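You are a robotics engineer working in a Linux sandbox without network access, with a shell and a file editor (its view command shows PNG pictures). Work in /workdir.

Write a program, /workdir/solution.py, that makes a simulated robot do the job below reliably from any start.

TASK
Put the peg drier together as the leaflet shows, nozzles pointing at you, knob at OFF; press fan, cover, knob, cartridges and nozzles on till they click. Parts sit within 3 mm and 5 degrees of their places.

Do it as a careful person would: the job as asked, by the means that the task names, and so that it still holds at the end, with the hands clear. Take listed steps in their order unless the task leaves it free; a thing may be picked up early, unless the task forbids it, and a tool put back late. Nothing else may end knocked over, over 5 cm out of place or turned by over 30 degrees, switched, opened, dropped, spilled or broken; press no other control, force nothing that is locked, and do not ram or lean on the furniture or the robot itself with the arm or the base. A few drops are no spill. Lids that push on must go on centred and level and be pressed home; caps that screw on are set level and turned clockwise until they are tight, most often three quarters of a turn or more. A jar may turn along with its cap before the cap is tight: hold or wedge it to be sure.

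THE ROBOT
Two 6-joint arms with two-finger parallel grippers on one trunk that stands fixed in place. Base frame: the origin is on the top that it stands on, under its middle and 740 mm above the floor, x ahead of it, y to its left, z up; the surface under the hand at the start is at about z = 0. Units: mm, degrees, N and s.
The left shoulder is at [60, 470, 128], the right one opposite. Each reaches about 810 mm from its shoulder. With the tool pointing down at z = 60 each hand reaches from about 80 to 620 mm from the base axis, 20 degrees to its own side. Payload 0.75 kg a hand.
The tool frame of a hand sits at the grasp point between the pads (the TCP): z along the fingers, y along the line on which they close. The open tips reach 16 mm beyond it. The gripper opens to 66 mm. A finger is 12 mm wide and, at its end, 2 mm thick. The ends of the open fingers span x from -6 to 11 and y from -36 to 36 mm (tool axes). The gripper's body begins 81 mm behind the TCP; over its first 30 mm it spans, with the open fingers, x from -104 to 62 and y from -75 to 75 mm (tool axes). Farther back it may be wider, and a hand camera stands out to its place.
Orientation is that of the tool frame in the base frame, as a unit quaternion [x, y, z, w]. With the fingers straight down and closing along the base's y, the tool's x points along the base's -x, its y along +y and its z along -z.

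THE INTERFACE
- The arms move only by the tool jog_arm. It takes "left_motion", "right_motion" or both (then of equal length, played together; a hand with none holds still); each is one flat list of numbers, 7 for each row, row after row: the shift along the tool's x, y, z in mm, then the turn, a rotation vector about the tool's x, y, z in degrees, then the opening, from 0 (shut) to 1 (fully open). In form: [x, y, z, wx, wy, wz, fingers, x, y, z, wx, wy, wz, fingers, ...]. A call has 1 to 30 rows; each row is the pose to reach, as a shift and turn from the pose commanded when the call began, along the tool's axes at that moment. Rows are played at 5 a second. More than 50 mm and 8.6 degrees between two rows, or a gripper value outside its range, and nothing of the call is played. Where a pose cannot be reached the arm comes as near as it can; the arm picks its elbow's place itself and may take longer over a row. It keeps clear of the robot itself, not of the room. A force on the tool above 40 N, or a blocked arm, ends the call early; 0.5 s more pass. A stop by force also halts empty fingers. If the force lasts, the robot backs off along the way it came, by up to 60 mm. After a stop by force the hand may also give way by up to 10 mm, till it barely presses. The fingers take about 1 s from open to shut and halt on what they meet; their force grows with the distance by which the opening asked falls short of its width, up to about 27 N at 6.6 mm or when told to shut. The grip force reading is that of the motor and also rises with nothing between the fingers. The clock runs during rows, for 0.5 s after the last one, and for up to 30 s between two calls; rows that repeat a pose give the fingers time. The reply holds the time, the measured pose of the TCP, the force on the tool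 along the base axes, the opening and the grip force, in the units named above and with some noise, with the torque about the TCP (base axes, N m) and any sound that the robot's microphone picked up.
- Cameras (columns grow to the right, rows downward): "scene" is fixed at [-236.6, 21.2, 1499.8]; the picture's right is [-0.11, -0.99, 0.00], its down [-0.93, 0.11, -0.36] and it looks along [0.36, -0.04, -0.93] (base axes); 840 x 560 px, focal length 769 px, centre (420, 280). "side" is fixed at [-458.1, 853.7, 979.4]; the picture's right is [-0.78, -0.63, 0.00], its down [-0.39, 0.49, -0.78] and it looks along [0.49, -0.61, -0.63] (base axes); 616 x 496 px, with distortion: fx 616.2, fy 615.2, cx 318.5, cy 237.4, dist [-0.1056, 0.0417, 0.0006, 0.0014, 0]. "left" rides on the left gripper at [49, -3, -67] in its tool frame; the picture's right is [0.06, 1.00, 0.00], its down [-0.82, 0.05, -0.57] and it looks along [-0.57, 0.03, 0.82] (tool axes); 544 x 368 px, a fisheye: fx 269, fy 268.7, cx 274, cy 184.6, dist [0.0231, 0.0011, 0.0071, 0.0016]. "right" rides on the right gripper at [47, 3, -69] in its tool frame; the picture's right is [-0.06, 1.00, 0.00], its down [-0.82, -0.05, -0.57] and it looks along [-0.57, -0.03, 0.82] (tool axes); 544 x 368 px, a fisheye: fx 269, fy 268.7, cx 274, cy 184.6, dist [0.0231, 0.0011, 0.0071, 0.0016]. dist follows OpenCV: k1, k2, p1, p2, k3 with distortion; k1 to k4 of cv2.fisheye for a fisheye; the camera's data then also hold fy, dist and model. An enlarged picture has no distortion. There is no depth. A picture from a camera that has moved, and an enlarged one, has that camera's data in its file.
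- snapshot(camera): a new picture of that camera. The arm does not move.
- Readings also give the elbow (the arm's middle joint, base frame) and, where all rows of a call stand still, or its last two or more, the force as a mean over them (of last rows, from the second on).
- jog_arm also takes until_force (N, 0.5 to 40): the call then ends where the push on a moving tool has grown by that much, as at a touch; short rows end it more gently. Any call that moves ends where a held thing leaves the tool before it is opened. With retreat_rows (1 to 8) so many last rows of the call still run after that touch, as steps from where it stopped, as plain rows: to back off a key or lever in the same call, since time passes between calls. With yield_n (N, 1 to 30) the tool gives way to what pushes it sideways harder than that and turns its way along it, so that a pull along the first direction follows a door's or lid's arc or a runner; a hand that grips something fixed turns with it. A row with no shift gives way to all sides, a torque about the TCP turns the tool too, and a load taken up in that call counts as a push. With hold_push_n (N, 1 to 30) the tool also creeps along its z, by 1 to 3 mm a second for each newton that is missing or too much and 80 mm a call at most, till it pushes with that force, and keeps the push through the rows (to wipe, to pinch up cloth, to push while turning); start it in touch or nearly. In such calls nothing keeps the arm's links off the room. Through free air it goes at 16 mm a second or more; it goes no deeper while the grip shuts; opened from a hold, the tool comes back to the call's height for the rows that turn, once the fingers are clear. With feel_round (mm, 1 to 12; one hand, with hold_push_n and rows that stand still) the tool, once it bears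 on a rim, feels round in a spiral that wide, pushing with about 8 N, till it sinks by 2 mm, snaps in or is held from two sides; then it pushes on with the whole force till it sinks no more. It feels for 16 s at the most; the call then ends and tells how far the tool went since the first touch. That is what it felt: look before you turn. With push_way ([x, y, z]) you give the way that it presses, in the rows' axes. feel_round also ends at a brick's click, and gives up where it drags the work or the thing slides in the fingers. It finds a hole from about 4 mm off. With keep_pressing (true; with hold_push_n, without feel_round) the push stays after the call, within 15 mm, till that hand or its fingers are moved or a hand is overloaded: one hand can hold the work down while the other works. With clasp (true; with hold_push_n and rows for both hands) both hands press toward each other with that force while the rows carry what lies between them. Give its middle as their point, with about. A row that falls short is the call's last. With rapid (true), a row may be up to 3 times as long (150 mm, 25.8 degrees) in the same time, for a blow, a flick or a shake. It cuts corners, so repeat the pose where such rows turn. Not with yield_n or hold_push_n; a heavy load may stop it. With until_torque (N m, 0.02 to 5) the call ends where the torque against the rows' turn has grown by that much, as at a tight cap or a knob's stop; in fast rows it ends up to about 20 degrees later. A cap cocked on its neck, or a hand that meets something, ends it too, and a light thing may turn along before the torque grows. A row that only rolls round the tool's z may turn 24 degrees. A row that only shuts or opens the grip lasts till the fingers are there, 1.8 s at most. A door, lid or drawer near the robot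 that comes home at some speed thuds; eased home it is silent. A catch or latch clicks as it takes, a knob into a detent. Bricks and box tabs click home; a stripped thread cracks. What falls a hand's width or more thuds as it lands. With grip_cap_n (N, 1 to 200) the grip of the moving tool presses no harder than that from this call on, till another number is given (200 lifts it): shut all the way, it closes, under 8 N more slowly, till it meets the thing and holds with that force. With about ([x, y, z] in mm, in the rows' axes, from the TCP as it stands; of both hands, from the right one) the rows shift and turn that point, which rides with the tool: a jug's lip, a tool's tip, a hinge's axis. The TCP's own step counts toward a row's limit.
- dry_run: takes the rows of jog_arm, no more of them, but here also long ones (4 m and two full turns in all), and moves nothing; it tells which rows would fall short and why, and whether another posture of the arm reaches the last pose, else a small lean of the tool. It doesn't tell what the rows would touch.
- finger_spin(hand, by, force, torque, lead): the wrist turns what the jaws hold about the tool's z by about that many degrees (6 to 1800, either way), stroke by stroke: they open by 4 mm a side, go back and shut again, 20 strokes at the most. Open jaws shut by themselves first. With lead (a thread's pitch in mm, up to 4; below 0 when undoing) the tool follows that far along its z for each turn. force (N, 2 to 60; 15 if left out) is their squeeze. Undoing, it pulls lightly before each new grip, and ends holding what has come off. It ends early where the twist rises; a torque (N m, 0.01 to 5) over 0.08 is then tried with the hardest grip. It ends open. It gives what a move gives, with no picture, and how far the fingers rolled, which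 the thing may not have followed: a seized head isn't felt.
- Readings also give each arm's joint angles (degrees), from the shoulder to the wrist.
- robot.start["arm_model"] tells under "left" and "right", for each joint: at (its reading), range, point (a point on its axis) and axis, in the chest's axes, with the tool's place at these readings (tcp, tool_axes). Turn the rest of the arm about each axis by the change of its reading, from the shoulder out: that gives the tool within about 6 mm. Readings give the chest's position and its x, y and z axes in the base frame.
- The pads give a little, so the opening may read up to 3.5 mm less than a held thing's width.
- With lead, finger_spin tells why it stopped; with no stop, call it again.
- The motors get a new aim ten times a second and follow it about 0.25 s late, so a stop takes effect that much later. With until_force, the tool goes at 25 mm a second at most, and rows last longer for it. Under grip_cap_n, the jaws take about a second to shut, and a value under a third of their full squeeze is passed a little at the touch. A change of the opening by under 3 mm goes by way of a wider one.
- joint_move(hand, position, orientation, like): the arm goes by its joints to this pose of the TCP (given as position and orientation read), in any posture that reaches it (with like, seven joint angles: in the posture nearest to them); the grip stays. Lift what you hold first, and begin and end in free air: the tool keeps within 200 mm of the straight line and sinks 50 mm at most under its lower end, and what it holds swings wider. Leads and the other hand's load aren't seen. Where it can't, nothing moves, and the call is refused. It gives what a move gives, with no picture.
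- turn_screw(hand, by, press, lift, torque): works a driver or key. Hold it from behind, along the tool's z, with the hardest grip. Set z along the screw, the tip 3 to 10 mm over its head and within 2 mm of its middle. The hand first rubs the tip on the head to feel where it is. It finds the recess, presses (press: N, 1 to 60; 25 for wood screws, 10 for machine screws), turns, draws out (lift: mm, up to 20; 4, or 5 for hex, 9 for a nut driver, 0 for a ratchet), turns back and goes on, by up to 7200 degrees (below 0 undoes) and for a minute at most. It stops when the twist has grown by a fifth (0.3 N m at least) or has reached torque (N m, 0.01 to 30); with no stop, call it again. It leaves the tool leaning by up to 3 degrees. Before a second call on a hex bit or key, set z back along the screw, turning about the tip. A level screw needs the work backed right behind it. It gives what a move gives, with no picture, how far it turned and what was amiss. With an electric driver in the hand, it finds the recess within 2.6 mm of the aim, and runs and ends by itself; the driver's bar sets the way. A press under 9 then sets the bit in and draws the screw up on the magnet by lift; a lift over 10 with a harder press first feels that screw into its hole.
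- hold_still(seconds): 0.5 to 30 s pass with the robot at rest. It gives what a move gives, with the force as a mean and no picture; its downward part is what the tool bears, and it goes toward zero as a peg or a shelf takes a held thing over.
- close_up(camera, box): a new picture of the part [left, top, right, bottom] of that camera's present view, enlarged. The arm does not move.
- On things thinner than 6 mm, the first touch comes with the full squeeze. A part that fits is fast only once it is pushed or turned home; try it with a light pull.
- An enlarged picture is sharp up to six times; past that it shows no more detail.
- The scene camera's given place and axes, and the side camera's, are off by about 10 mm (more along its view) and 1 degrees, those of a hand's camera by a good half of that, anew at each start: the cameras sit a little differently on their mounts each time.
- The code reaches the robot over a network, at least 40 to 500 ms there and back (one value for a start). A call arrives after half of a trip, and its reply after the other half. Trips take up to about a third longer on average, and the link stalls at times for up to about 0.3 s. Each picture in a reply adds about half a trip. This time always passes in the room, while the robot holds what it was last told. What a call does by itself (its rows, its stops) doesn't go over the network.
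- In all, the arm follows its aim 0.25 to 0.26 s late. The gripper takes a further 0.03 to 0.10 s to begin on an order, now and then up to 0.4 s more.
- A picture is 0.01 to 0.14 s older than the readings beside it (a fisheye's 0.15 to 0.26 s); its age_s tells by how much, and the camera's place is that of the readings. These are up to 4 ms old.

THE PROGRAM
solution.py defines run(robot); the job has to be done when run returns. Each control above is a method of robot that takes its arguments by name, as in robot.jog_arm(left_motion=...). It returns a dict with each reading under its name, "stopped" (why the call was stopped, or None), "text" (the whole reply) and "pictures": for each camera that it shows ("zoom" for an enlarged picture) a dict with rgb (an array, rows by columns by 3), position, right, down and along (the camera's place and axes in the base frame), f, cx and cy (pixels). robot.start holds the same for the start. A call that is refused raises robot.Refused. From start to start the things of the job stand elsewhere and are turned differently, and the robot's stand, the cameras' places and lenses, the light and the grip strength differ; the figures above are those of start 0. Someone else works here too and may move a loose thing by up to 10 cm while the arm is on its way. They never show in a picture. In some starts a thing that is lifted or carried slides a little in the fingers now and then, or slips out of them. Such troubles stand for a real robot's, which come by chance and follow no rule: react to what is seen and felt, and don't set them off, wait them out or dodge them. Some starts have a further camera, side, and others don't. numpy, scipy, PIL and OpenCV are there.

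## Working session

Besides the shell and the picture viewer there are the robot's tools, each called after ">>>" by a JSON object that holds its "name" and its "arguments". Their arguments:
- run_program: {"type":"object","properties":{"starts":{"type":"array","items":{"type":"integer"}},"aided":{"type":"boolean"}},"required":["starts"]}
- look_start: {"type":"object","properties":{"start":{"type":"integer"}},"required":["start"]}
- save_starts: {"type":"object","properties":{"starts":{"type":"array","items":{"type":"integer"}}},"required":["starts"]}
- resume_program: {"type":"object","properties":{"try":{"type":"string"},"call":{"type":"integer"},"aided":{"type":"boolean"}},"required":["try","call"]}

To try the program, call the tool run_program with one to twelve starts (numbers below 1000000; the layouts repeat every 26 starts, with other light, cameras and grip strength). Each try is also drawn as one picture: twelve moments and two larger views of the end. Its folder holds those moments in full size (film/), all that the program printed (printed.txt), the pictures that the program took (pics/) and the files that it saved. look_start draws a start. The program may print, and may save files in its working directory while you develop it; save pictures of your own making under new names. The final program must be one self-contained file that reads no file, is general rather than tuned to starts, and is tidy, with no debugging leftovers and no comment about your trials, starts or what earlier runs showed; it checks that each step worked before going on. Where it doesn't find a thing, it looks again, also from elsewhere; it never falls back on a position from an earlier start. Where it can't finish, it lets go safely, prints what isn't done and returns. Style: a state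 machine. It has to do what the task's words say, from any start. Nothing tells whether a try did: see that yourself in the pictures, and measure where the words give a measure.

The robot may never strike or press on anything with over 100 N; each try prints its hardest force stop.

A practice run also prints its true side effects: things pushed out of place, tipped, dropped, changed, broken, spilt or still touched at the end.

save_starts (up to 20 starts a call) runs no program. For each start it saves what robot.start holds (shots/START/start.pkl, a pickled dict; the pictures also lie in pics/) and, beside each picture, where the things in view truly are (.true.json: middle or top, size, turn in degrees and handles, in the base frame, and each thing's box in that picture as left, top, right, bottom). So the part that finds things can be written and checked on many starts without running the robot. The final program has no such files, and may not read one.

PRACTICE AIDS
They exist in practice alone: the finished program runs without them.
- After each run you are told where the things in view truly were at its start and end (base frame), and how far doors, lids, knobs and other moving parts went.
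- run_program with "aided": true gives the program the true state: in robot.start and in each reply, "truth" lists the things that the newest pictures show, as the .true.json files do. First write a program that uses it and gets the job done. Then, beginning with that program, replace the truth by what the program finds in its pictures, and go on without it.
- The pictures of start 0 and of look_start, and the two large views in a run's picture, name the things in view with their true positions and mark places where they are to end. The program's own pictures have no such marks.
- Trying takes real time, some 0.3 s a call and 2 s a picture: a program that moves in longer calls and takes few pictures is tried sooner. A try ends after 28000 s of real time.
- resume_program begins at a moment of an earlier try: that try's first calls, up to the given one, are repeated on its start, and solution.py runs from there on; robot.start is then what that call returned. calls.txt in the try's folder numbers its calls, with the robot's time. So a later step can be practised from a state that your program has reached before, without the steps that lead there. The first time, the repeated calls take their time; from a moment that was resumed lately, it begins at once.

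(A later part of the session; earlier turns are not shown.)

>>> {"name": "run_program", "arguments": {"starts": [2,5,35,10,11,14,16,17,18,23,24,25], "aided": true}}

```text
start 2: the program ran to its end; ended at 122 s after 76 calls; force stops 0; side effects: none; picture: runs/016_start2/film.png
truly, at the start (base frame, mm): peg drier base middle [402.0, -58.0, 38.0], turned -97.0 degrees; air filter middle [546.0, 307.0, 13.0], turned -60.0 degrees; drip tray middle [525.0, 204.0, 8.0], turned -98.0 degrees; drip tray middle [298.0, 223.0, 8.0], turned -162.0 degrees; riser tube middle [582.0, -441.0, 82.0], turned -25.0 degrees; riser tube middle [583.0, -346.0, 82.0], turned 75.0 degrees; riser tube middle [433.0, -575.0, 82.0], turned 99.0 degrees; riser tube middle [282.0, -376.0, 18.0], turned -14.0 degrees; fan wheel middle [334.0, 372.0, 16.0], turned 119.0 degrees; filter cover middle [145.0, 22.0, 13.0], turned -32.0 degrees; timer knob middle [244.0, -264.0, 10.0], turned 165.0 degrees; scent cartridge middle [310.0, -457.0, 9.0], turned -175.0 degrees; scent cartridge middle [195.0, -214.0, 20.0], turned -59.0 degrees; air nozzle middle [370.0, -277.0, 51.0], turned -78.0 degrees; air nozzle middle [370.0, -332.0, 51.0], turned -105.0 degrees; air nozzle middle [403.0, -425.0, 51.0], turned 12.0 degrees
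truly, at the end (base frame, mm): peg drier base middle [402.0, -58.0, 38.0], turned -97.0 degrees; air filter middle [546.0, 307.0, 13.0], turned -60.0 degrees; drip tray middle [525.0, 204.0, 8.0], turned -98.0 degrees; drip tray middle [298.0, 223.0, 8.0], turned -162.0 degrees; riser tube middle [582.0, -441.0, 82.0], turned -25.0 degrees; riser tube middle [583.0, -346.0, 82.0], turned 75.0 degrees; riser tube middle [433.0, -575.0, 82.0], turned 99.0 degrees; riser tube middle [282.0, -376.0, 18.0], turned -14.0 degrees; fan wheel middle [334.0, 372.0, 16.0], turned 119.0 degrees; filter cover middle [145.0, 22.0, 13.0], turned -32.0 degrees; timer knob middle [244.0, -264.0, 10.0], turned 165.0 degrees; scent cartridge middle [310.0, -457.0, 9.0], turned -175.0 degrees; scent cartridge middle [195.0, -214.0, 20.0], turned -59.0 degrees; air nozzle middle [370.0, -277.0, 51.0], turned -78.0 degrees; air nozzle middle [370.0, -332.0, 51.0], turned -105.0 degrees; air nozzle middle [403.0, -425.0, 51.0], turned 12.0 degrees
misfit [0.8  0.92 2.25 1.47 1.45 1.13 2.44 2.99 2.44 3.01 1.55 1.88 1.11 1.73]

start 5: the program ran to its end; ended at 123 s after 69 calls; force stops 0; side effects: none; picture: runs/016_start5/film.png
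truly, at the start (base frame, mm): peg drier base middle [268.0, -17.0, 38.0], turned -91.0 degrees; air filter middle [294.0, 216.0, 13.0], turned -140.0 degrees; drip tray middle [450.0, 215.0, 8.0], turned -100.0 degrees; drip tray middle [492.0, 405.0, 8.0], turned 1.0 degrees; riser tube middle [506.0, 32.0, 82.0], turned -145.0 degrees; riser tube middle [578.0, -407.0, 82.0], turned 119.0 degrees; riser tube middle [274.0, -599.0, 18.0], turned 87.0 degrees; riser tube middle [415.0, -549.0, 82.0], turned 30.0 degrees; fan wheel middle [253.0, 411.0, 16.0], turned -33.0 degrees; filter cover middle [206.0, 259.0, 13.0], turned 13.0 degrees; timer knob middle [281.0, -328.0, 10.0], turned -132.0 degrees; scent cartridge middle [431.0, -126.0, 20.0], turned 176.0 degrees; scent cartridge middle [228.0, -215.0, 20.0], turned 47.0 degrees; air nozzle middle [289.0, -294.0, 23.0], turned 61.0 degrees; air nozzle middle [378.0, -324.0, 51.0], turned -104.0 degrees; air nozzle middle [243.0, -432.0, 43.0], turned -63.0 degrees
truly, at the end (base frame, mm): peg drier base middle [268.0, -17.0, 38.0], turned -91.0 degrees; air filter middle [294.0, 216.0, 13.0], turned -140.0 degrees; drip tray middle [450.0, 215.0, 8.0], turned -100.0 degrees; drip tray middle [492.0, 405.0, 8.0], turned 1.0 degrees; riser tube middle [506.0, 32.0, 82.0], turned -145.0 degrees; riser tube middle [578.0, -407.0, 82.0], turned 119.0 degrees; riser tube middle [274.0, -599.0, 18.0], turned 87.0 degrees; riser tube middle [415.0, -549.0, 82.0], turned 30.0 degrees; fan wheel middle [253.0, 411.0, 16.0], turned -33.0 degrees; filter cover middle [206.0, 259.0, 13.0], turned 13.0 degrees; timer knob middle [281.0, -328.0, 10.0], turned -132.0 degrees; scent cartridge middle [431.0, -126.0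, 20.0], turned 176.0 degrees; scent cartridge middle [228.0, -215.0, 20.0], turned 47.0 degrees; air nozzle middle [289.0, -294.0, 23.0], turned 61.0 degrees; air nozzle middle [378.0, -324.0, 51.0], turned -104.0 degrees; air nozzle middle [243.0, -432.0, 43.0], turned -63.0 degrees
weak 9 0.44
misfit [1.56 1.3  1.27 1.12 0.8  0.86 0.23 0.52 0.47 0.8  1.07 0.94 1.7 ]

start 35: the program ran to its end; ended at 133 s after 77 calls; force stops 0; side effects: none; picture: runs/016_start35/film.png
truly, at the start (base frame, mm): peg drier base middle [296.0, -106.0, 38.0], turned -174.0 degrees; air filter middle [123.0, 323.0, 13.0], turned 116.0 degrees; drip tray middle [285.0, 131.0, 8.0], turned 156.0 degrees; drip tray middle [267.0, 390.0, 8.0], turned 2.0 degrees; riser tube middle [555.0, -284.0, 82.0], turned -92.0 degrees; riser tube middle [239.0, -462.0, 82.0], turned -102.0 degrees; riser tube middle [529.0, -424.0, 82.0], turned -174.0 degrees; riser tube middle [262.0, -258.0, 82.0], turned -16.0 degrees; fan wheel middle [445.0, 70.0, 16.0], turned 176.0 degrees; filter cover middle [155.0, 62.0, 13.0], turned -137.0 degrees; timer knob middle [175.0, -257.0, 10.0], turned 123.0 degrees; scent cartridge middle [85.0, -303.0, 20.0], turned 139.0 degrees; scent cartridge middle [601.0, -379.0, 20.0], turned 76.0 degrees; air nozzle middle [336.0, -280.0, 51.0], turned -81.0 degrees; air nozzle middle [334.0, -335.0, 51.0], turned -108.0 degrees; air nozzle middle [331.0, -399.0, 51.0], turned -85.0 degrees
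truly, at the end (base frame, mm): peg drier base middle [296.0, -106.0, 38.0], turned -174.0 degrees; air filter middle [123.0, 323.0, 13.0], turned 116.0 degrees; drip tray middle [285.0, 131.0, 8.0], turned 156.0 degrees; drip tray middle [267.0, 390.0, 8.0], turned 2.0 degrees; riser tube middle [555.0, -284.0, 82.0], turned -92.0 degrees; riser tube middle [239.0, -462.0, 82.0], turned -102.0 degrees; riser tube middle [529.0, -424.0, 82.0], turned -174.0 degrees; riser tube middle [262.0, -258.0, 82.0], turned -16.0 degrees; fan wheel middle [445.0, 70.0, 16.0], turned 176.0 degrees; filter cover middle [155.0, 62.0, 13.0], turned -137.0 degrees; timer knob middle [175.0, -257.0, 10.0], turned 123.0 degrees; scent cartridge middle [85.0, -303.0, 20.0], turned 139.0 degrees; scent cartridge middle [601.0, -379.0, 20.0], turned 76.0 degrees; air nozzle middle [336.0, -280.0, 51.0], turned -81.0 degrees; air nozzle middle [334.0, -335.0, 51.0], turned -108.0 degrees; air nozzle middle [331.0, -399.0, 51.0], turned -85.0 degrees
misfit [3.15 2.07 1.97 0.74 0.8  1.5  1.2  1.08 0.93 0.63 1.77 0.6  3.73 2.11]

start 10: the program ran to its end; ended at 146 s after 68 calls; force stops 0; side effects: none; picture: runs/016_start10/film.png
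truly, at the start (base frame, mm): peg drier base middle [272.0, -45.0, 38.0], turned 179.0 degrees; air filter middle [252.0, 301.0, 13.0], turned -64.0 degrees; drip tray middle [564.0, 396.0, 8.0], turned -94.0 degrees; drip tray middle [379.0, 259.0, 8.0], turned 174.0 degrees; riser tube middle [214.0, -204.0, 82.0], turned 99.0 degrees; riser tube middle [543.0, -360.0, 82.0], turned -116.0 degrees; riser tube middle [664.0, -388.0, 82.0], turned -143.0 degrees; riser tube middle [280.0, -478.0, 82.0], turned 134.0 degrees; fan wheel middle [208.0, 383.0, 16.0], turned -86.0 degrees; filter cover middle [274.0, 168.0, 13.0], turned 125.0 degrees; timer knob middle [211.0, -350.0, 10.0], turned 1.0 degrees; scent cartridge middle [495.0, -68.0, 20.0], turned -114.0 degrees; scent cartridge middle [489.0, -532.0, 20.0], turned 81.0 degrees; air nozzle middle [303.0, -231.0, 43.0], turned 39.0 degrees; air nozzle middle [360.0, -325.0, 51.0], turned -103.0 degrees; air nozzle middle [276.0, -447.0, 15.0], turned -71.0 degrees
truly, at the end (base frame, mm): peg drier base middle [272.0, -45.0, 38.0], turned 179.0 degrees; air filter middle [252.0, 301.0, 13.0], turned -64.0 degrees; drip tray middle [564.0, 396.0, 8.0], turned -94.0 degrees; drip tray middle [379.0, 259.0, 8.0], turned 174.0 degrees; riser tube middle [214.0, -204.0, 82.0], turned 99.0 degrees; riser tube middle [543.0, -360.0, 82.0], turned -116.0 degrees; riser tube middle [664.0, -388.0, 82.0], turned -143.0 degrees; riser tube middle [280.0, -478.0, 82.0], turned 134.0 degrees; fan wheel middle [208.0, 383.0, 16.0], turned -86.0 degrees; filter cover middle [274.0, 168.0, 13.0], turned 125.0 degrees; timer knob middle [211.0, -350.0, 10.0], turned 1.0 degrees; scent cartridge middle [495.0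, -68.0, 20.0], turned -114.0 degrees; scent cartridge middle [489.0, -532.0, 20.0], turned 81.0 degrees; air nozzle middle [303.0, -231.0, 43.0], turned 39.0 degrees; air nozzle middle [360.0, -325.0, 51.0], turned -103.0 degrees; air nozzle middle [276.0, -447.0, 15.0], turned -71.0 degrees
misfit [0.53 0.2  0.42 0.35 0.32 0.26 0.75 0.43 0.51 0.86 0.61 0.88 1.83 0.61]

start 11: the program ran to its end; ended at 124 s after 65 calls; force stops 0; side effects: none; picture: runs/016_start11/film.png
truly, at the start (base frame, mm): peg drier base middle [423.0, -64.0, 38.0], turned -90.0 degrees; air filter middle [215.0, 170.0, 13.0], turned -81.0 degrees; drip tray middle [77.0, 168.0, 8.0], turned -160.0 degrees; drip tray middle [411.0, 272.0, 8.0], turned 134.0 degrees; riser tube middle [604.0, -323.0, 82.0], turned 43.0 degrees; riser tube middle [238.0, -546.0, 18.0], turned 48.0 degrees; riser tube middle [566.0, -404.0, 82.0], turned -105.0 degrees; riser tube middle [589.0, -499.0, 82.0], turned 4.0 degrees; fan wheel middle [291.0, 410.0, 16.0], turned 83.0 degrees; filter cover middle [173.0, 14.0, 13.0], turned 146.0 degrees; timer knob middle [107.0, -265.0, 10.0], turned 41.0 degrees; scent cartridge middle [216.0, -348.0, 20.0], turned -57.0 degrees; scent cartridge middle [483.0, -523.0, 20.0], turned 126.0 degrees; air nozzle middle [370.0, -277.0, 51.0], turned -78.0 degrees; air nozzle middle [370.0, -332.0, 51.0], turned -105.0 degrees; air nozzle middle [370.0, -396.0, 51.0], turned -82.0 degrees
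truly, at the end (base frame, mm): peg drier base middle [423.0, -64.0, 38.0], turned -90.0 degrees; air filter middle [215.0, 170.0, 13.0], turned -81.0 degrees; drip tray middle [77.0, 168.0, 8.0], turned -160.0 degrees; drip tray middle [411.0, 272.0, 8.0], turned 134.0 degrees; riser tube middle [604.0, -323.0, 82.0], turned 43.0 degrees; riser tube middle [238.0, -546.0, 18.0], turned 48.0 degrees; riser tube middle [566.0, -404.0, 82.0], turned -105.0 degrees; riser tube middle [589.0, -499.0, 82.0], turned 4.0 degrees; fan wheel middle [291.0, 410.0, 16.0], turned 83.0 degrees; filter cover middle [173.0, 14.0, 13.0], turned 146.0 degrees; timer knob middle [107.0, -265.0, 10.0], turned 41.0 degrees; scent cartridge middle [216.0, -348.0, 20.0], turned -57.0 degrees; scent cartridge middle [483.0, -523.0, 20.0], turned 126.0 degrees; air nozzle middle [370.0, -277.0, 51.0], turned -78.0 degrees; air nozzle middle [370.0, -332.0, 51.0], turned -105.0 degrees; air nozzle middle [370.0, -396.0, 51.0], turned -82.0 degrees
weak 9 0.5
misfit [1.77 0.69 1.59 2.23 0.65 0.39 0.91 0.62 0.91 0.48 1.33 0.72 0.6 ]

start 14: the program ran to its end; ended at 122 s after 63 calls; force stops 0; side effects: none; picture: runs/016_start14/film.png
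truly, at the start (base frame, mm): peg drier base middle [196.0, -26.0, 38.0], turned -99.0 degrees; air filter middle [229.0, 244.0, 13.0], turned -6.0 degrees; drip tray middle [394.0, 122.0, 8.0], turned -27.0 degrees; drip tray middle [574.0, 320.0, 8.0], turned 84.0 degrees; riser tube middle [570.0, -359.0, 82.0], turned 0.0 degrees; riser tube middle [49.0, -336.0, 82.0], turned 108.0 degrees; riser tube middle [567.0, -452.0, 82.0], turned -172.0 degrees; riser tube middle [442.0, -170.0, 82.0], turned -14.0 degrees; fan wheel middle [108.0, 350.0, 16.0], turned -178.0 degrees; filter cover middle [361.0, 388.0, 13.0], turned -129.0 degrees; timer knob middle [148.0, -234.0, 10.0], turned -178.0 degrees; scent cartridge middle [454.0, -79.0, 20.0], turned -114.0 degrees; scent cartridge middle [240.0, -499.0, 20.0], turned -178.0 degrees; air nozzle middle [259.0, -274.0, 43.0], turned 22.0 degrees; air nozzle middle [370.0, -332.0, 51.0], turned -105.0 degrees; air nozzle middle [370.0, -396.0, 51.0], turned -82.0 degrees
truly, at the end (base frame, mm): peg drier base middle [196.0, -26.0, 38.0], turned -99.0 degrees; air filter middle [229.0, 244.0, 13.0], turned -6.0 degrees; drip tray middle [394.0, 122.0, 8.0], turned -27.0 degrees; drip tray middle [574.0, 320.0, 8.0], turned 84.0 degrees; riser tube middle [570.0, -359.0, 82.0], turned 0.0 degrees; riser tube middle [49.0, -336.0, 82.0], turned 108.0 degrees; riser tube middle [567.0, -452.0, 82.0], turned -172.0 degrees; riser tube middle [442.0, -170.0, 82.0], turned -14.0 degrees; fan wheel middle [108.0, 350.0, 16.0], turned -178.0 degrees; filter cover middle [361.0, 388.0, 13.0], turned -129.0 degrees; timer knob middle [148.0, -234.0, 10.0], turned -178.0 degrees; scent cartridge middle [454.0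, -79.0, 20.0], turned -114.0 degrees; scent cartridge middle [240.0, -499.0, 20.0], turned -178.0 degrees; air nozzle middle [259.0, -274.0, 43.0], turned 22.0 degrees; air nozzle middle [370.0, -332.0, 51.0], turned -105.0 degrees; air nozzle middle [370.0, -396.0, 51.0], turned -82.0 degrees
misfit [0.48 0.92 1.12 1.66 1.12 0.73 1.   0.71 0.58 0.62 0.93 0.3  0.45 0.33]

start 16: the program ran to its end; ended at 118 s after 58 calls; force stops 0; side effects: none; picture: runs/016_start16/film.png
truly, at the start (base frame, mm): peg drier base middle [395.0, -8.0, 38.0], turned -88.0 degrees; air filter middle [159.0, 313.0, 13.0], turned 142.0 degrees; drip tray middle [506.0, 231.0, 8.0], turned 90.0 degrees; drip tray middle [353.0, 404.0, 8.0], turned -156.0 degrees; riser tube middle [235.0, -548.0, 82.0], turned 37.0 degrees; riser tube middle [219.0, -158.0, 82.0], turned -179.0 degrees; riser tube middle [651.0, -351.0, 82.0], turned -151.0 degrees; riser tube middle [231.0, -286.0, 82.0], turned -21.0 degrees; fan wheel middle [226.0, -64.0, 16.0], turned -18.0 degrees; filter cover middle [286.0, 222.0, 13.0], turned -49.0 degrees; timer knob middle [302.0, -261.0, 10.0], turned -41.0 degrees; scent cartridge middle [401.0, -572.0, 20.0], turned -117.0 degrees; scent cartridge middle [303.0, -510.0, 20.0], turned 61.0 degrees; air nozzle middle [370.0, -277.0, 51.0], turned -78.0 degrees; air nozzle middle [370.0, -332.0, 51.0], turned -105.0 degrees; air nozzle middle [370.0, -396.0, 51.0], turned -82.0 degrees
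truly, at the end (base frame, mm): peg drier base middle [395.0, -8.0, 38.0], turned -88.0 degrees; air filter middle [159.0, 313.0, 13.0], turned 142.0 degrees; drip tray middle [506.0, 231.0, 8.0], turned 90.0 degrees; drip tray middle [353.0, 404.0, 8.0], turned -156.0 degrees; riser tube middle [235.0, -548.0, 82.0], turned 37.0 degrees; riser tube middle [219.0, -158.0, 82.0], turned -179.0 degrees; riser tube middle [651.0, -351.0, 82.0], turned -151.0 degrees; riser tube middle [231.0, -286.0, 82.0], turned -21.0 degrees; fan wheel middle [226.0, -64.0, 16.0], turned -18.0 degrees; filter cover middle [286.0, 222.0, 13.0], turned -49.0 degrees; timer knob middle [302.0, -261.0, 10.0], turned -41.0 degrees; scent cartridge middle [401.0, -572.0, 20.0], turned -117.0 degrees; scent cartridge middle [303.0, -510.0, 20.0], turned 61.0 degrees; air nozzle middle [370.0, -277.0, 51.0], turned -78.0 degrees; air nozzle middle [370.0, -332.0, 51.0], turned -105.0 degrees; air nozzle middle [370.0, -396.0, 51.0], turned -82.0 degrees
weak 2 0.36
misfit [0.62 0.72 0.85 0.39 0.71 0.52 0.85 1.75 1.26 0.59 0.93 1.01 1.03]

start 17: the program ran to its end; ended at 117 s after 64 calls; force stops 0; side effects: none; picture: runs/016_start17/film.png
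truly, at the start (base frame, mm): peg drier base middle [329.0, -16.0, 38.0], turned 4.0 degrees; air filter middle [229.0, 189.0, 13.0], turned -176.0 degrees; drip tray middle [415.0, 157.0, 8.0], turned -89.0 degrees; drip tray middle [536.0, 337.0, 8.0], turned 71.0 degrees; riser tube middle [520.0, -540.0, 82.0], turned -33.0 degrees; riser tube middle [279.0, -202.0, 82.0], turned -6.0 degrees; riser tube middle [663.0, -312.0, 82.0], turned 42.0 degrees; riser tube middle [340.0, -533.0, 82.0], turned -88.0 degrees; fan wheel middle [363.0, 265.0, 16.0], turned 49.0 degrees; filter cover middle [104.0, 212.0, 13.0], turned -136.0 degrees; timer knob middle [226.0, -314.0, 10.0], turned -156.0 degrees; scent cartridge middle [237.0, -454.0, 20.0], turned 179.0 degrees; scent cartridge middle [600.0, -269.0, 20.0], turned 82.0 degrees; air nozzle middle [372.0, -173.0, 43.0], turned 120.0 degrees; air nozzle middle [287.0, -317.0, 15.0], turned -64.0 degrees; air nozzle middle [364.0, -401.0, 51.0], turned -78.0 degrees
truly, at the end (base frame, mm): peg drier base middle [329.0, -16.0, 38.0], turned 4.0 degrees; air filter middle [229.0, 189.0, 13.0], turned -176.0 degrees; drip tray middle [415.0, 157.0, 8.0], turned -89.0 degrees; drip tray middle [536.0, 337.0, 8.0], turned 71.0 degrees; riser tube middle [520.0, -540.0, 82.0], turned -33.0 degrees; riser tube middle [279.0, -202.0, 82.0], turned -6.0 degrees; riser tube middle [663.0, -312.0, 82.0], turned 42.0 degrees; riser tube middle [340.0, -533.0, 82.0], turned -88.0 degrees; fan wheel middle [363.0, 265.0, 16.0], turned 49.0 degrees; filter cover middle [104.0, 212.0, 13.0], turned -136.0 degrees; timer knob middle [226.0, -314.0, 10.0], turned -156.0 degrees; scent cartridge middle [237.0, -454.0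, 20.0], turned 179.0 degrees; scent cartridge middle [600.0, -269.0, 20.0], turned 82.0 degrees; air nozzle middle [372.0, -173.0, 43.0], turned 120.0 degrees; air nozzle middle [287.0, -317.0, 15.0], turned -64.0 degrees; air nozzle middle [364.0, -401.0, 51.0], turned -78.0 degrees
misfit [0.6  0.42 0.52 0.31 0.16 0.77 0.45 0.39 1.13 0.98 0.32 0.37 0.27 0.83]

start 18: the program ran to its end; ended at 107 s after 64 calls; force stops 0; side effects: none; picture: runs/016_start18/film.png
truly, at the start (base frame, mm): peg drier base middle [390.0, 31.0, 38.0], turned 103.0 degrees; air filter middle [545.0, 387.0, 13.0], turned 161.0 degrees; drip tray middle [92.0, 194.0, 8.0], turned -56.0 degrees; drip tray middle [363.0, 342.0, 8.0], turned -12.0 degrees; riser tube middle [562.0, -353.0, 82.0], turned 2.0 degrees; riser tube middle [492.0, -168.0, 48.0], turned 164.0 degrees; riser tube middle [581.0, -457.0, 82.0], turned -102.0 degrees; riser tube middle [188.0, -367.0, 82.0], turned -142.0 degrees; fan wheel middle [217.0, 401.0, 16.0], turned -166.0 degrees; filter cover middle [214.0, 33.0, 13.0], turned -178.0 degrees; timer knob middle [232.0, -225.0, 10.0], turned 127.0 degrees; scent cartridge middle [186.0, -148.0, 20.0], turned 10.0 degrees; scent cartridge middle [541.0, -549.0, 20.0], turned 74.0 degrees; air nozzle middle [240.0, -258.0, 15.0], turned -30.0 degrees; air nozzle middle [285.0, -353.0, 43.0], turned 94.0 degrees; air nozzle middle [370.0, -396.0, 51.0], turned -82.0 degrees
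truly, at the end (base frame, mm): peg drier base middle [390.0, 31.0, 38.0], turned 103.0 degrees; air filter middle [545.0, 387.0, 13.0], turned 161.0 degrees; drip tray middle [92.0, 194.0, 8.0], turned -56.0 degrees; drip tray middle [363.0, 342.0, 8.0], turned -12.0 degrees; riser tube middle [562.0, -353.0, 82.0], turned 2.0 degrees; riser tube middle [492.0, -168.0, 48.0], turned 164.0 degrees; riser tube middle [581.0, -457.0, 82.0], turned -102.0 degrees; riser tube middle [188.0, -367.0, 82.0], turned -142.0 degrees; fan wheel middle [217.0, 401.0, 16.0], turned -166.0 degrees; filter cover middle [214.0, 33.0, 13.0], turned -178.0 degrees; timer knob middle [232.0, -225.0, 10.0], turned 127.0 degrees; scent cartridge middle [186.0, -148.0, 20.0], turned 10.0 degrees; scent cartridge middle [541.0, -549.0, 20.0], turned 74.0 degrees; air nozzle middle [240.0, -258.0, 15.0], turned -30.0 degrees; air nozzle middle [285.0, -353.0, 43.0], turned 94.0 degrees; air nozzle middle [370.0, -396.0, 51.0], turned -82.0 degrees
misfit [0.59 2.99 0.89 1.22 1.04 1.18 1.04 2.27 1.09 1.25 0.6  2.94 4.23 1.95]

start 23: the program ran to its end; ended at 133 s after 76 calls; force stops 0; side effects: none; picture: runs/016_start23/film.png
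truly, at the start (base frame, mm): peg drier base middle [359.0, -48.0, 38.0], turned -90.0 degrees; air filter middle [221.0, 377.0, 13.0], turned -175.0 degrees; drip tray middle [421.0, 176.0, 8.0], turned -91.0 degrees; drip tray middle [410.0, 425.0, 8.0], turned 3.0 degrees; riser tube middle [598.0, -426.0, 82.0], turned -178.0 degrees; riser tube middle [527.0, -365.0, 82.0], turned -61.0 degrees; riser tube middle [339.0, -567.0, 82.0], turned 148.0 degrees; riser tube middle [506.0, -558.0, 18.0], turned 40.0 degrees; fan wheel middle [266.0, 154.0, 16.0], turned -98.0 degrees; filter cover middle [159.0, 32.0, 13.0], turned -114.0 degrees; timer knob middle [106.0, -127.0, 10.0], turned 18.0 degrees; scent cartridge middle [181.0, -90.0, 20.0], turned -67.0 degrees; scent cartridge middle [172.0, -363.0, 20.0], turned -5.0 degrees; air nozzle middle [208.0, -242.0, 15.0], turned -40.0 degrees; air nozzle middle [332.0, -339.0, 51.0], turned -105.0 degrees; air nozzle middle [332.0, -403.0, 51.0], turned -82.0 degrees
truly, at the end (base frame, mm): peg drier base middle [359.0, -48.0, 38.0], turned -90.0 degrees; air filter middle [221.0, 377.0, 13.0], turned -175.0 degrees; drip tray middle [421.0, 176.0, 8.0], turned -91.0 degrees; drip tray middle [410.0, 425.0, 8.0], turned 3.0 degrees; riser tube middle [598.0, -426.0, 82.0], turned -178.0 degrees; riser tube middle [527.0, -365.0, 82.0], turned -61.0 degrees; riser tube middle [339.0, -567.0, 82.0], turned 148.0 degrees; riser tube middle [506.0, -558.0, 18.0], turned 40.0 degrees; fan wheel middle [266.0, 154.0, 16.0], turned -98.0 degrees; filter cover middle [159.0, 32.0, 13.0], turned -114.0 degrees; timer knob middle [106.0, -127.0, 10.0], turned 18.0 degrees; scent cartridge middle [181.0, -90.0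, 20.0], turned -67.0 degrees; scent cartridge middle [172.0, -363.0, 20.0], turned -5.0 degrees; air nozzle middle [208.0, -242.0, 15.0], turned -40.0 degrees; air nozzle middle [332.0, -339.0, 51.0], turned -105.0 degrees; air nozzle middle [332.0, -403.0, 51.0], turned -82.0 degrees
misfit [0.72 0.51 0.69 0.51 0.45 0.75 0.75 0.62 0.75 2.13 0.82 1.35 0.4  0.54]

start 24: the program ran to its end; ended at 121 s after 62 calls; force stops 0; side effects: none; picture: runs/016_start24/film.png
truly, at the start (base frame, mm): peg drier base middle [325.0, 79.0, 38.0], turned -1.0 degrees; air filter middle [268.0, 447.0, 13.0], turned -40.0 degrees; drip tray middle [429.0, 284.0, 8.0], turned -113.0 degrees; drip tray middle [411.0, 461.0, 8.0], turned -25.0 degrees; riser tube middle [363.0, -69.0, 82.0], turned -87.0 degrees; riser tube middle [178.0, -214.0, 82.0], turned 68.0 degrees; riser tube middle [235.0, -318.0, 82.0], turned -144.0 degrees; riser tube middle [667.0, -425.0, 82.0], turned 116.0 degrees; fan wheel middle [121.0, 228.0, 16.0], turned 141.0 degrees; filter cover middle [33.0, 331.0, 13.0], turned -77.0 degrees; timer knob middle [162.0, -118.0, 10.0], turned -160.0 degrees; scent cartridge middle [107.0, -299.0, 20.0], turned 36.0 degrees; scent cartridge middle [258.0, -127.0, 20.0], turned -119.0 degrees; air nozzle middle [195.0, -235.0, 15.0], turned 125.0 degrees; air nozzle middle [376.0, -235.0, 51.0], turned -106.0 degrees; air nozzle middle [219.0, -412.0, 43.0], turned -112.0 degrees
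truly, at the end (base frame, mm): peg drier base middle [325.0, 79.0, 38.0], turned -1.0 degrees; air filter middle [268.0, 447.0, 13.0], turned -40.0 degrees; drip tray middle [429.0, 284.0, 8.0], turned -113.0 degrees; drip tray middle [411.0, 461.0, 8.0], turned -25.0 degrees; riser tube middle [363.0, -69.0, 82.0], turned -87.0 degrees; riser tube middle [178.0, -214.0, 82.0], turned 68.0 degrees; riser tube middle [235.0, -318.0, 82.0], turned -144.0 degrees; riser tube middle [667.0, -425.0, 82.0], turned 116.0 degrees; fan wheel middle [121.0, 228.0, 16.0], turned 141.0 degrees; filter cover middle [33.0, 331.0, 13.0], turned -77.0 degrees; timer knob middle [162.0, -118.0, 10.0], turned -160.0 degrees; scent cartridge middle [107.0, -299.0, 20.0], turned 36.0 degrees; scent cartridge middle [258.0, -127.0, 20.0], turned -119.0 degrees; air nozzle middle [195.0, -235.0, 15.0], turned 125.0 degrees; air nozzle middle [376.0, -235.0, 51.0], turned -106.0 degrees; air nozzle middle [219.0, -412.0, 43.0], turned -112.0 degrees
misfit [0.43 0.19 1.16 1.23 0.43 0.99 0.56 0.61 0.15 0.32 0.4  0.21 0.21 0.33]

start 25: the program ran to its end; ended at 108 s after 63 calls; force stops 0; side effects: none; picture: runs/016_start25/film.png
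truly, at the start (base frame, mm): peg drier base middle [419.0, -42.0, 38.0], turned -91.0 degrees; air filter middle [563.0, 341.0, 13.0], turned 41.0 degrees; drip tray middle [175.0, 23.0, 8.0], turned -41.0 degrees; drip tray middle [241.0, 455.0, 8.0], turned -121.0 degrees; riser tube middle [648.0, -344.0, 82.0], turned -90.0 degrees; riser tube middle [542.0, -384.0, 82.0], turned 136.0 degrees; riser tube middle [298.0, -213.0, 18.0], turned -103.0 degrees; riser tube middle [306.0, -578.0, 82.0], turned -108.0 degrees; fan wheel middle [436.0, 181.0, 16.0], turned 27.0 degrees; filter cover middle [164.0, 295.0, 13.0], turned 45.0 degrees; timer knob middle [216.0, -248.0, 10.0], turned 88.0 degrees; scent cartridge middle [286.0, -352.0, 20.0], turned -82.0 degrees; scent cartridge middle [122.0, -264.0, 20.0], turned -30.0 degrees; air nozzle middle [370.0, -277.0, 51.0], turned -78.0 degrees; air nozzle middle [370.0, -332.0, 51.0], turned -105.0 degrees; air nozzle middle [370.0, -396.0, 51.0], turned -82.0 degrees
truly, at the end (base frame, mm): peg drier base middle [419.0, -42.0, 38.0], turned -91.0 degrees; air filter middle [563.0, 341.0, 13.0], turned 41.0 degrees; drip tray middle [175.0, 23.0, 8.0], turned -41.0 degrees; drip tray middle [241.0, 455.0, 8.0], turned -121.0 degrees; riser tube middle [648.0, -344.0, 82.0], turned -90.0 degrees; riser tube middle [542.0, -384.0, 82.0], turned 136.0 degrees; riser tube middle [298.0, -213.0, 18.0], turned -103.0 degrees; riser tube middle [306.0, -578.0, 82.0], turned -108.0 degrees; fan wheel middle [436.0, 181.0, 16.0], turned 27.0 degrees; filter cover middle [164.0, 295.0, 13.0], turned 45.0 degrees; timer knob middle [216.0, -248.0, 10.0], turned 88.0 degrees; scent cartridge middle [286.0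, -352.0, 20.0], turned -82.0 degrees; scent cartridge middle [122.0, -264.0, 20.0], turned -30.0 degrees; air nozzle middle [370.0, -277.0, 51.0], turned -78.0 degrees; air nozzle middle [370.0, -332.0, 51.0], turned -105.0 degrees; air nozzle middle [370.0, -396.0, 51.0], turned -82.0 degrees
misfit [1.06 2.38 0.69 0.46 1.45 0.66 1.37 0.53 0.56 0.44 0.3  0.69 2.02 0.39]
```

```bash
cd /workdir && ls && wc -l src/*.py dev/*.py
```

```text
build.py
dev
pics
runs
shots
solution.py
src
start0
top.py
v
   147 src/a_geometry.py
   111 src/b_models.py
   214 src/c_vision.py
   349 src/d_arm.py
   105 src/e_plan.py
    35 src/f_calibration.py
    25 dev/dbg.py
    30 dev/fake.py
    29 dev/harness.py
    81 dev/k0.py
   961 dev/lib.py
    23 dev/m1.py
    42 dev/m2.py
    51 dev/m3.py
    29 dev/m4.py
    25 dev/m5.py
    14 dev/m6.py
    25 dev/m7.py
    23 dev/m8.py
    11 dev/p1.py
    23 dev/p2.py
    11 dev/p3.py
     7 dev/p4.py
     7 dev/sh.py
    25 dev/t1.py
    42 dev/t2.py
    11 dev/t3.py
    22 dev/t4.py
    25 dev/t5.py
    77 dev/v0.py
   101 dev/x1.py
    26 dev/x2.py
    31 dev/x3.py
    35 dev/x4.py
  2773 total
```

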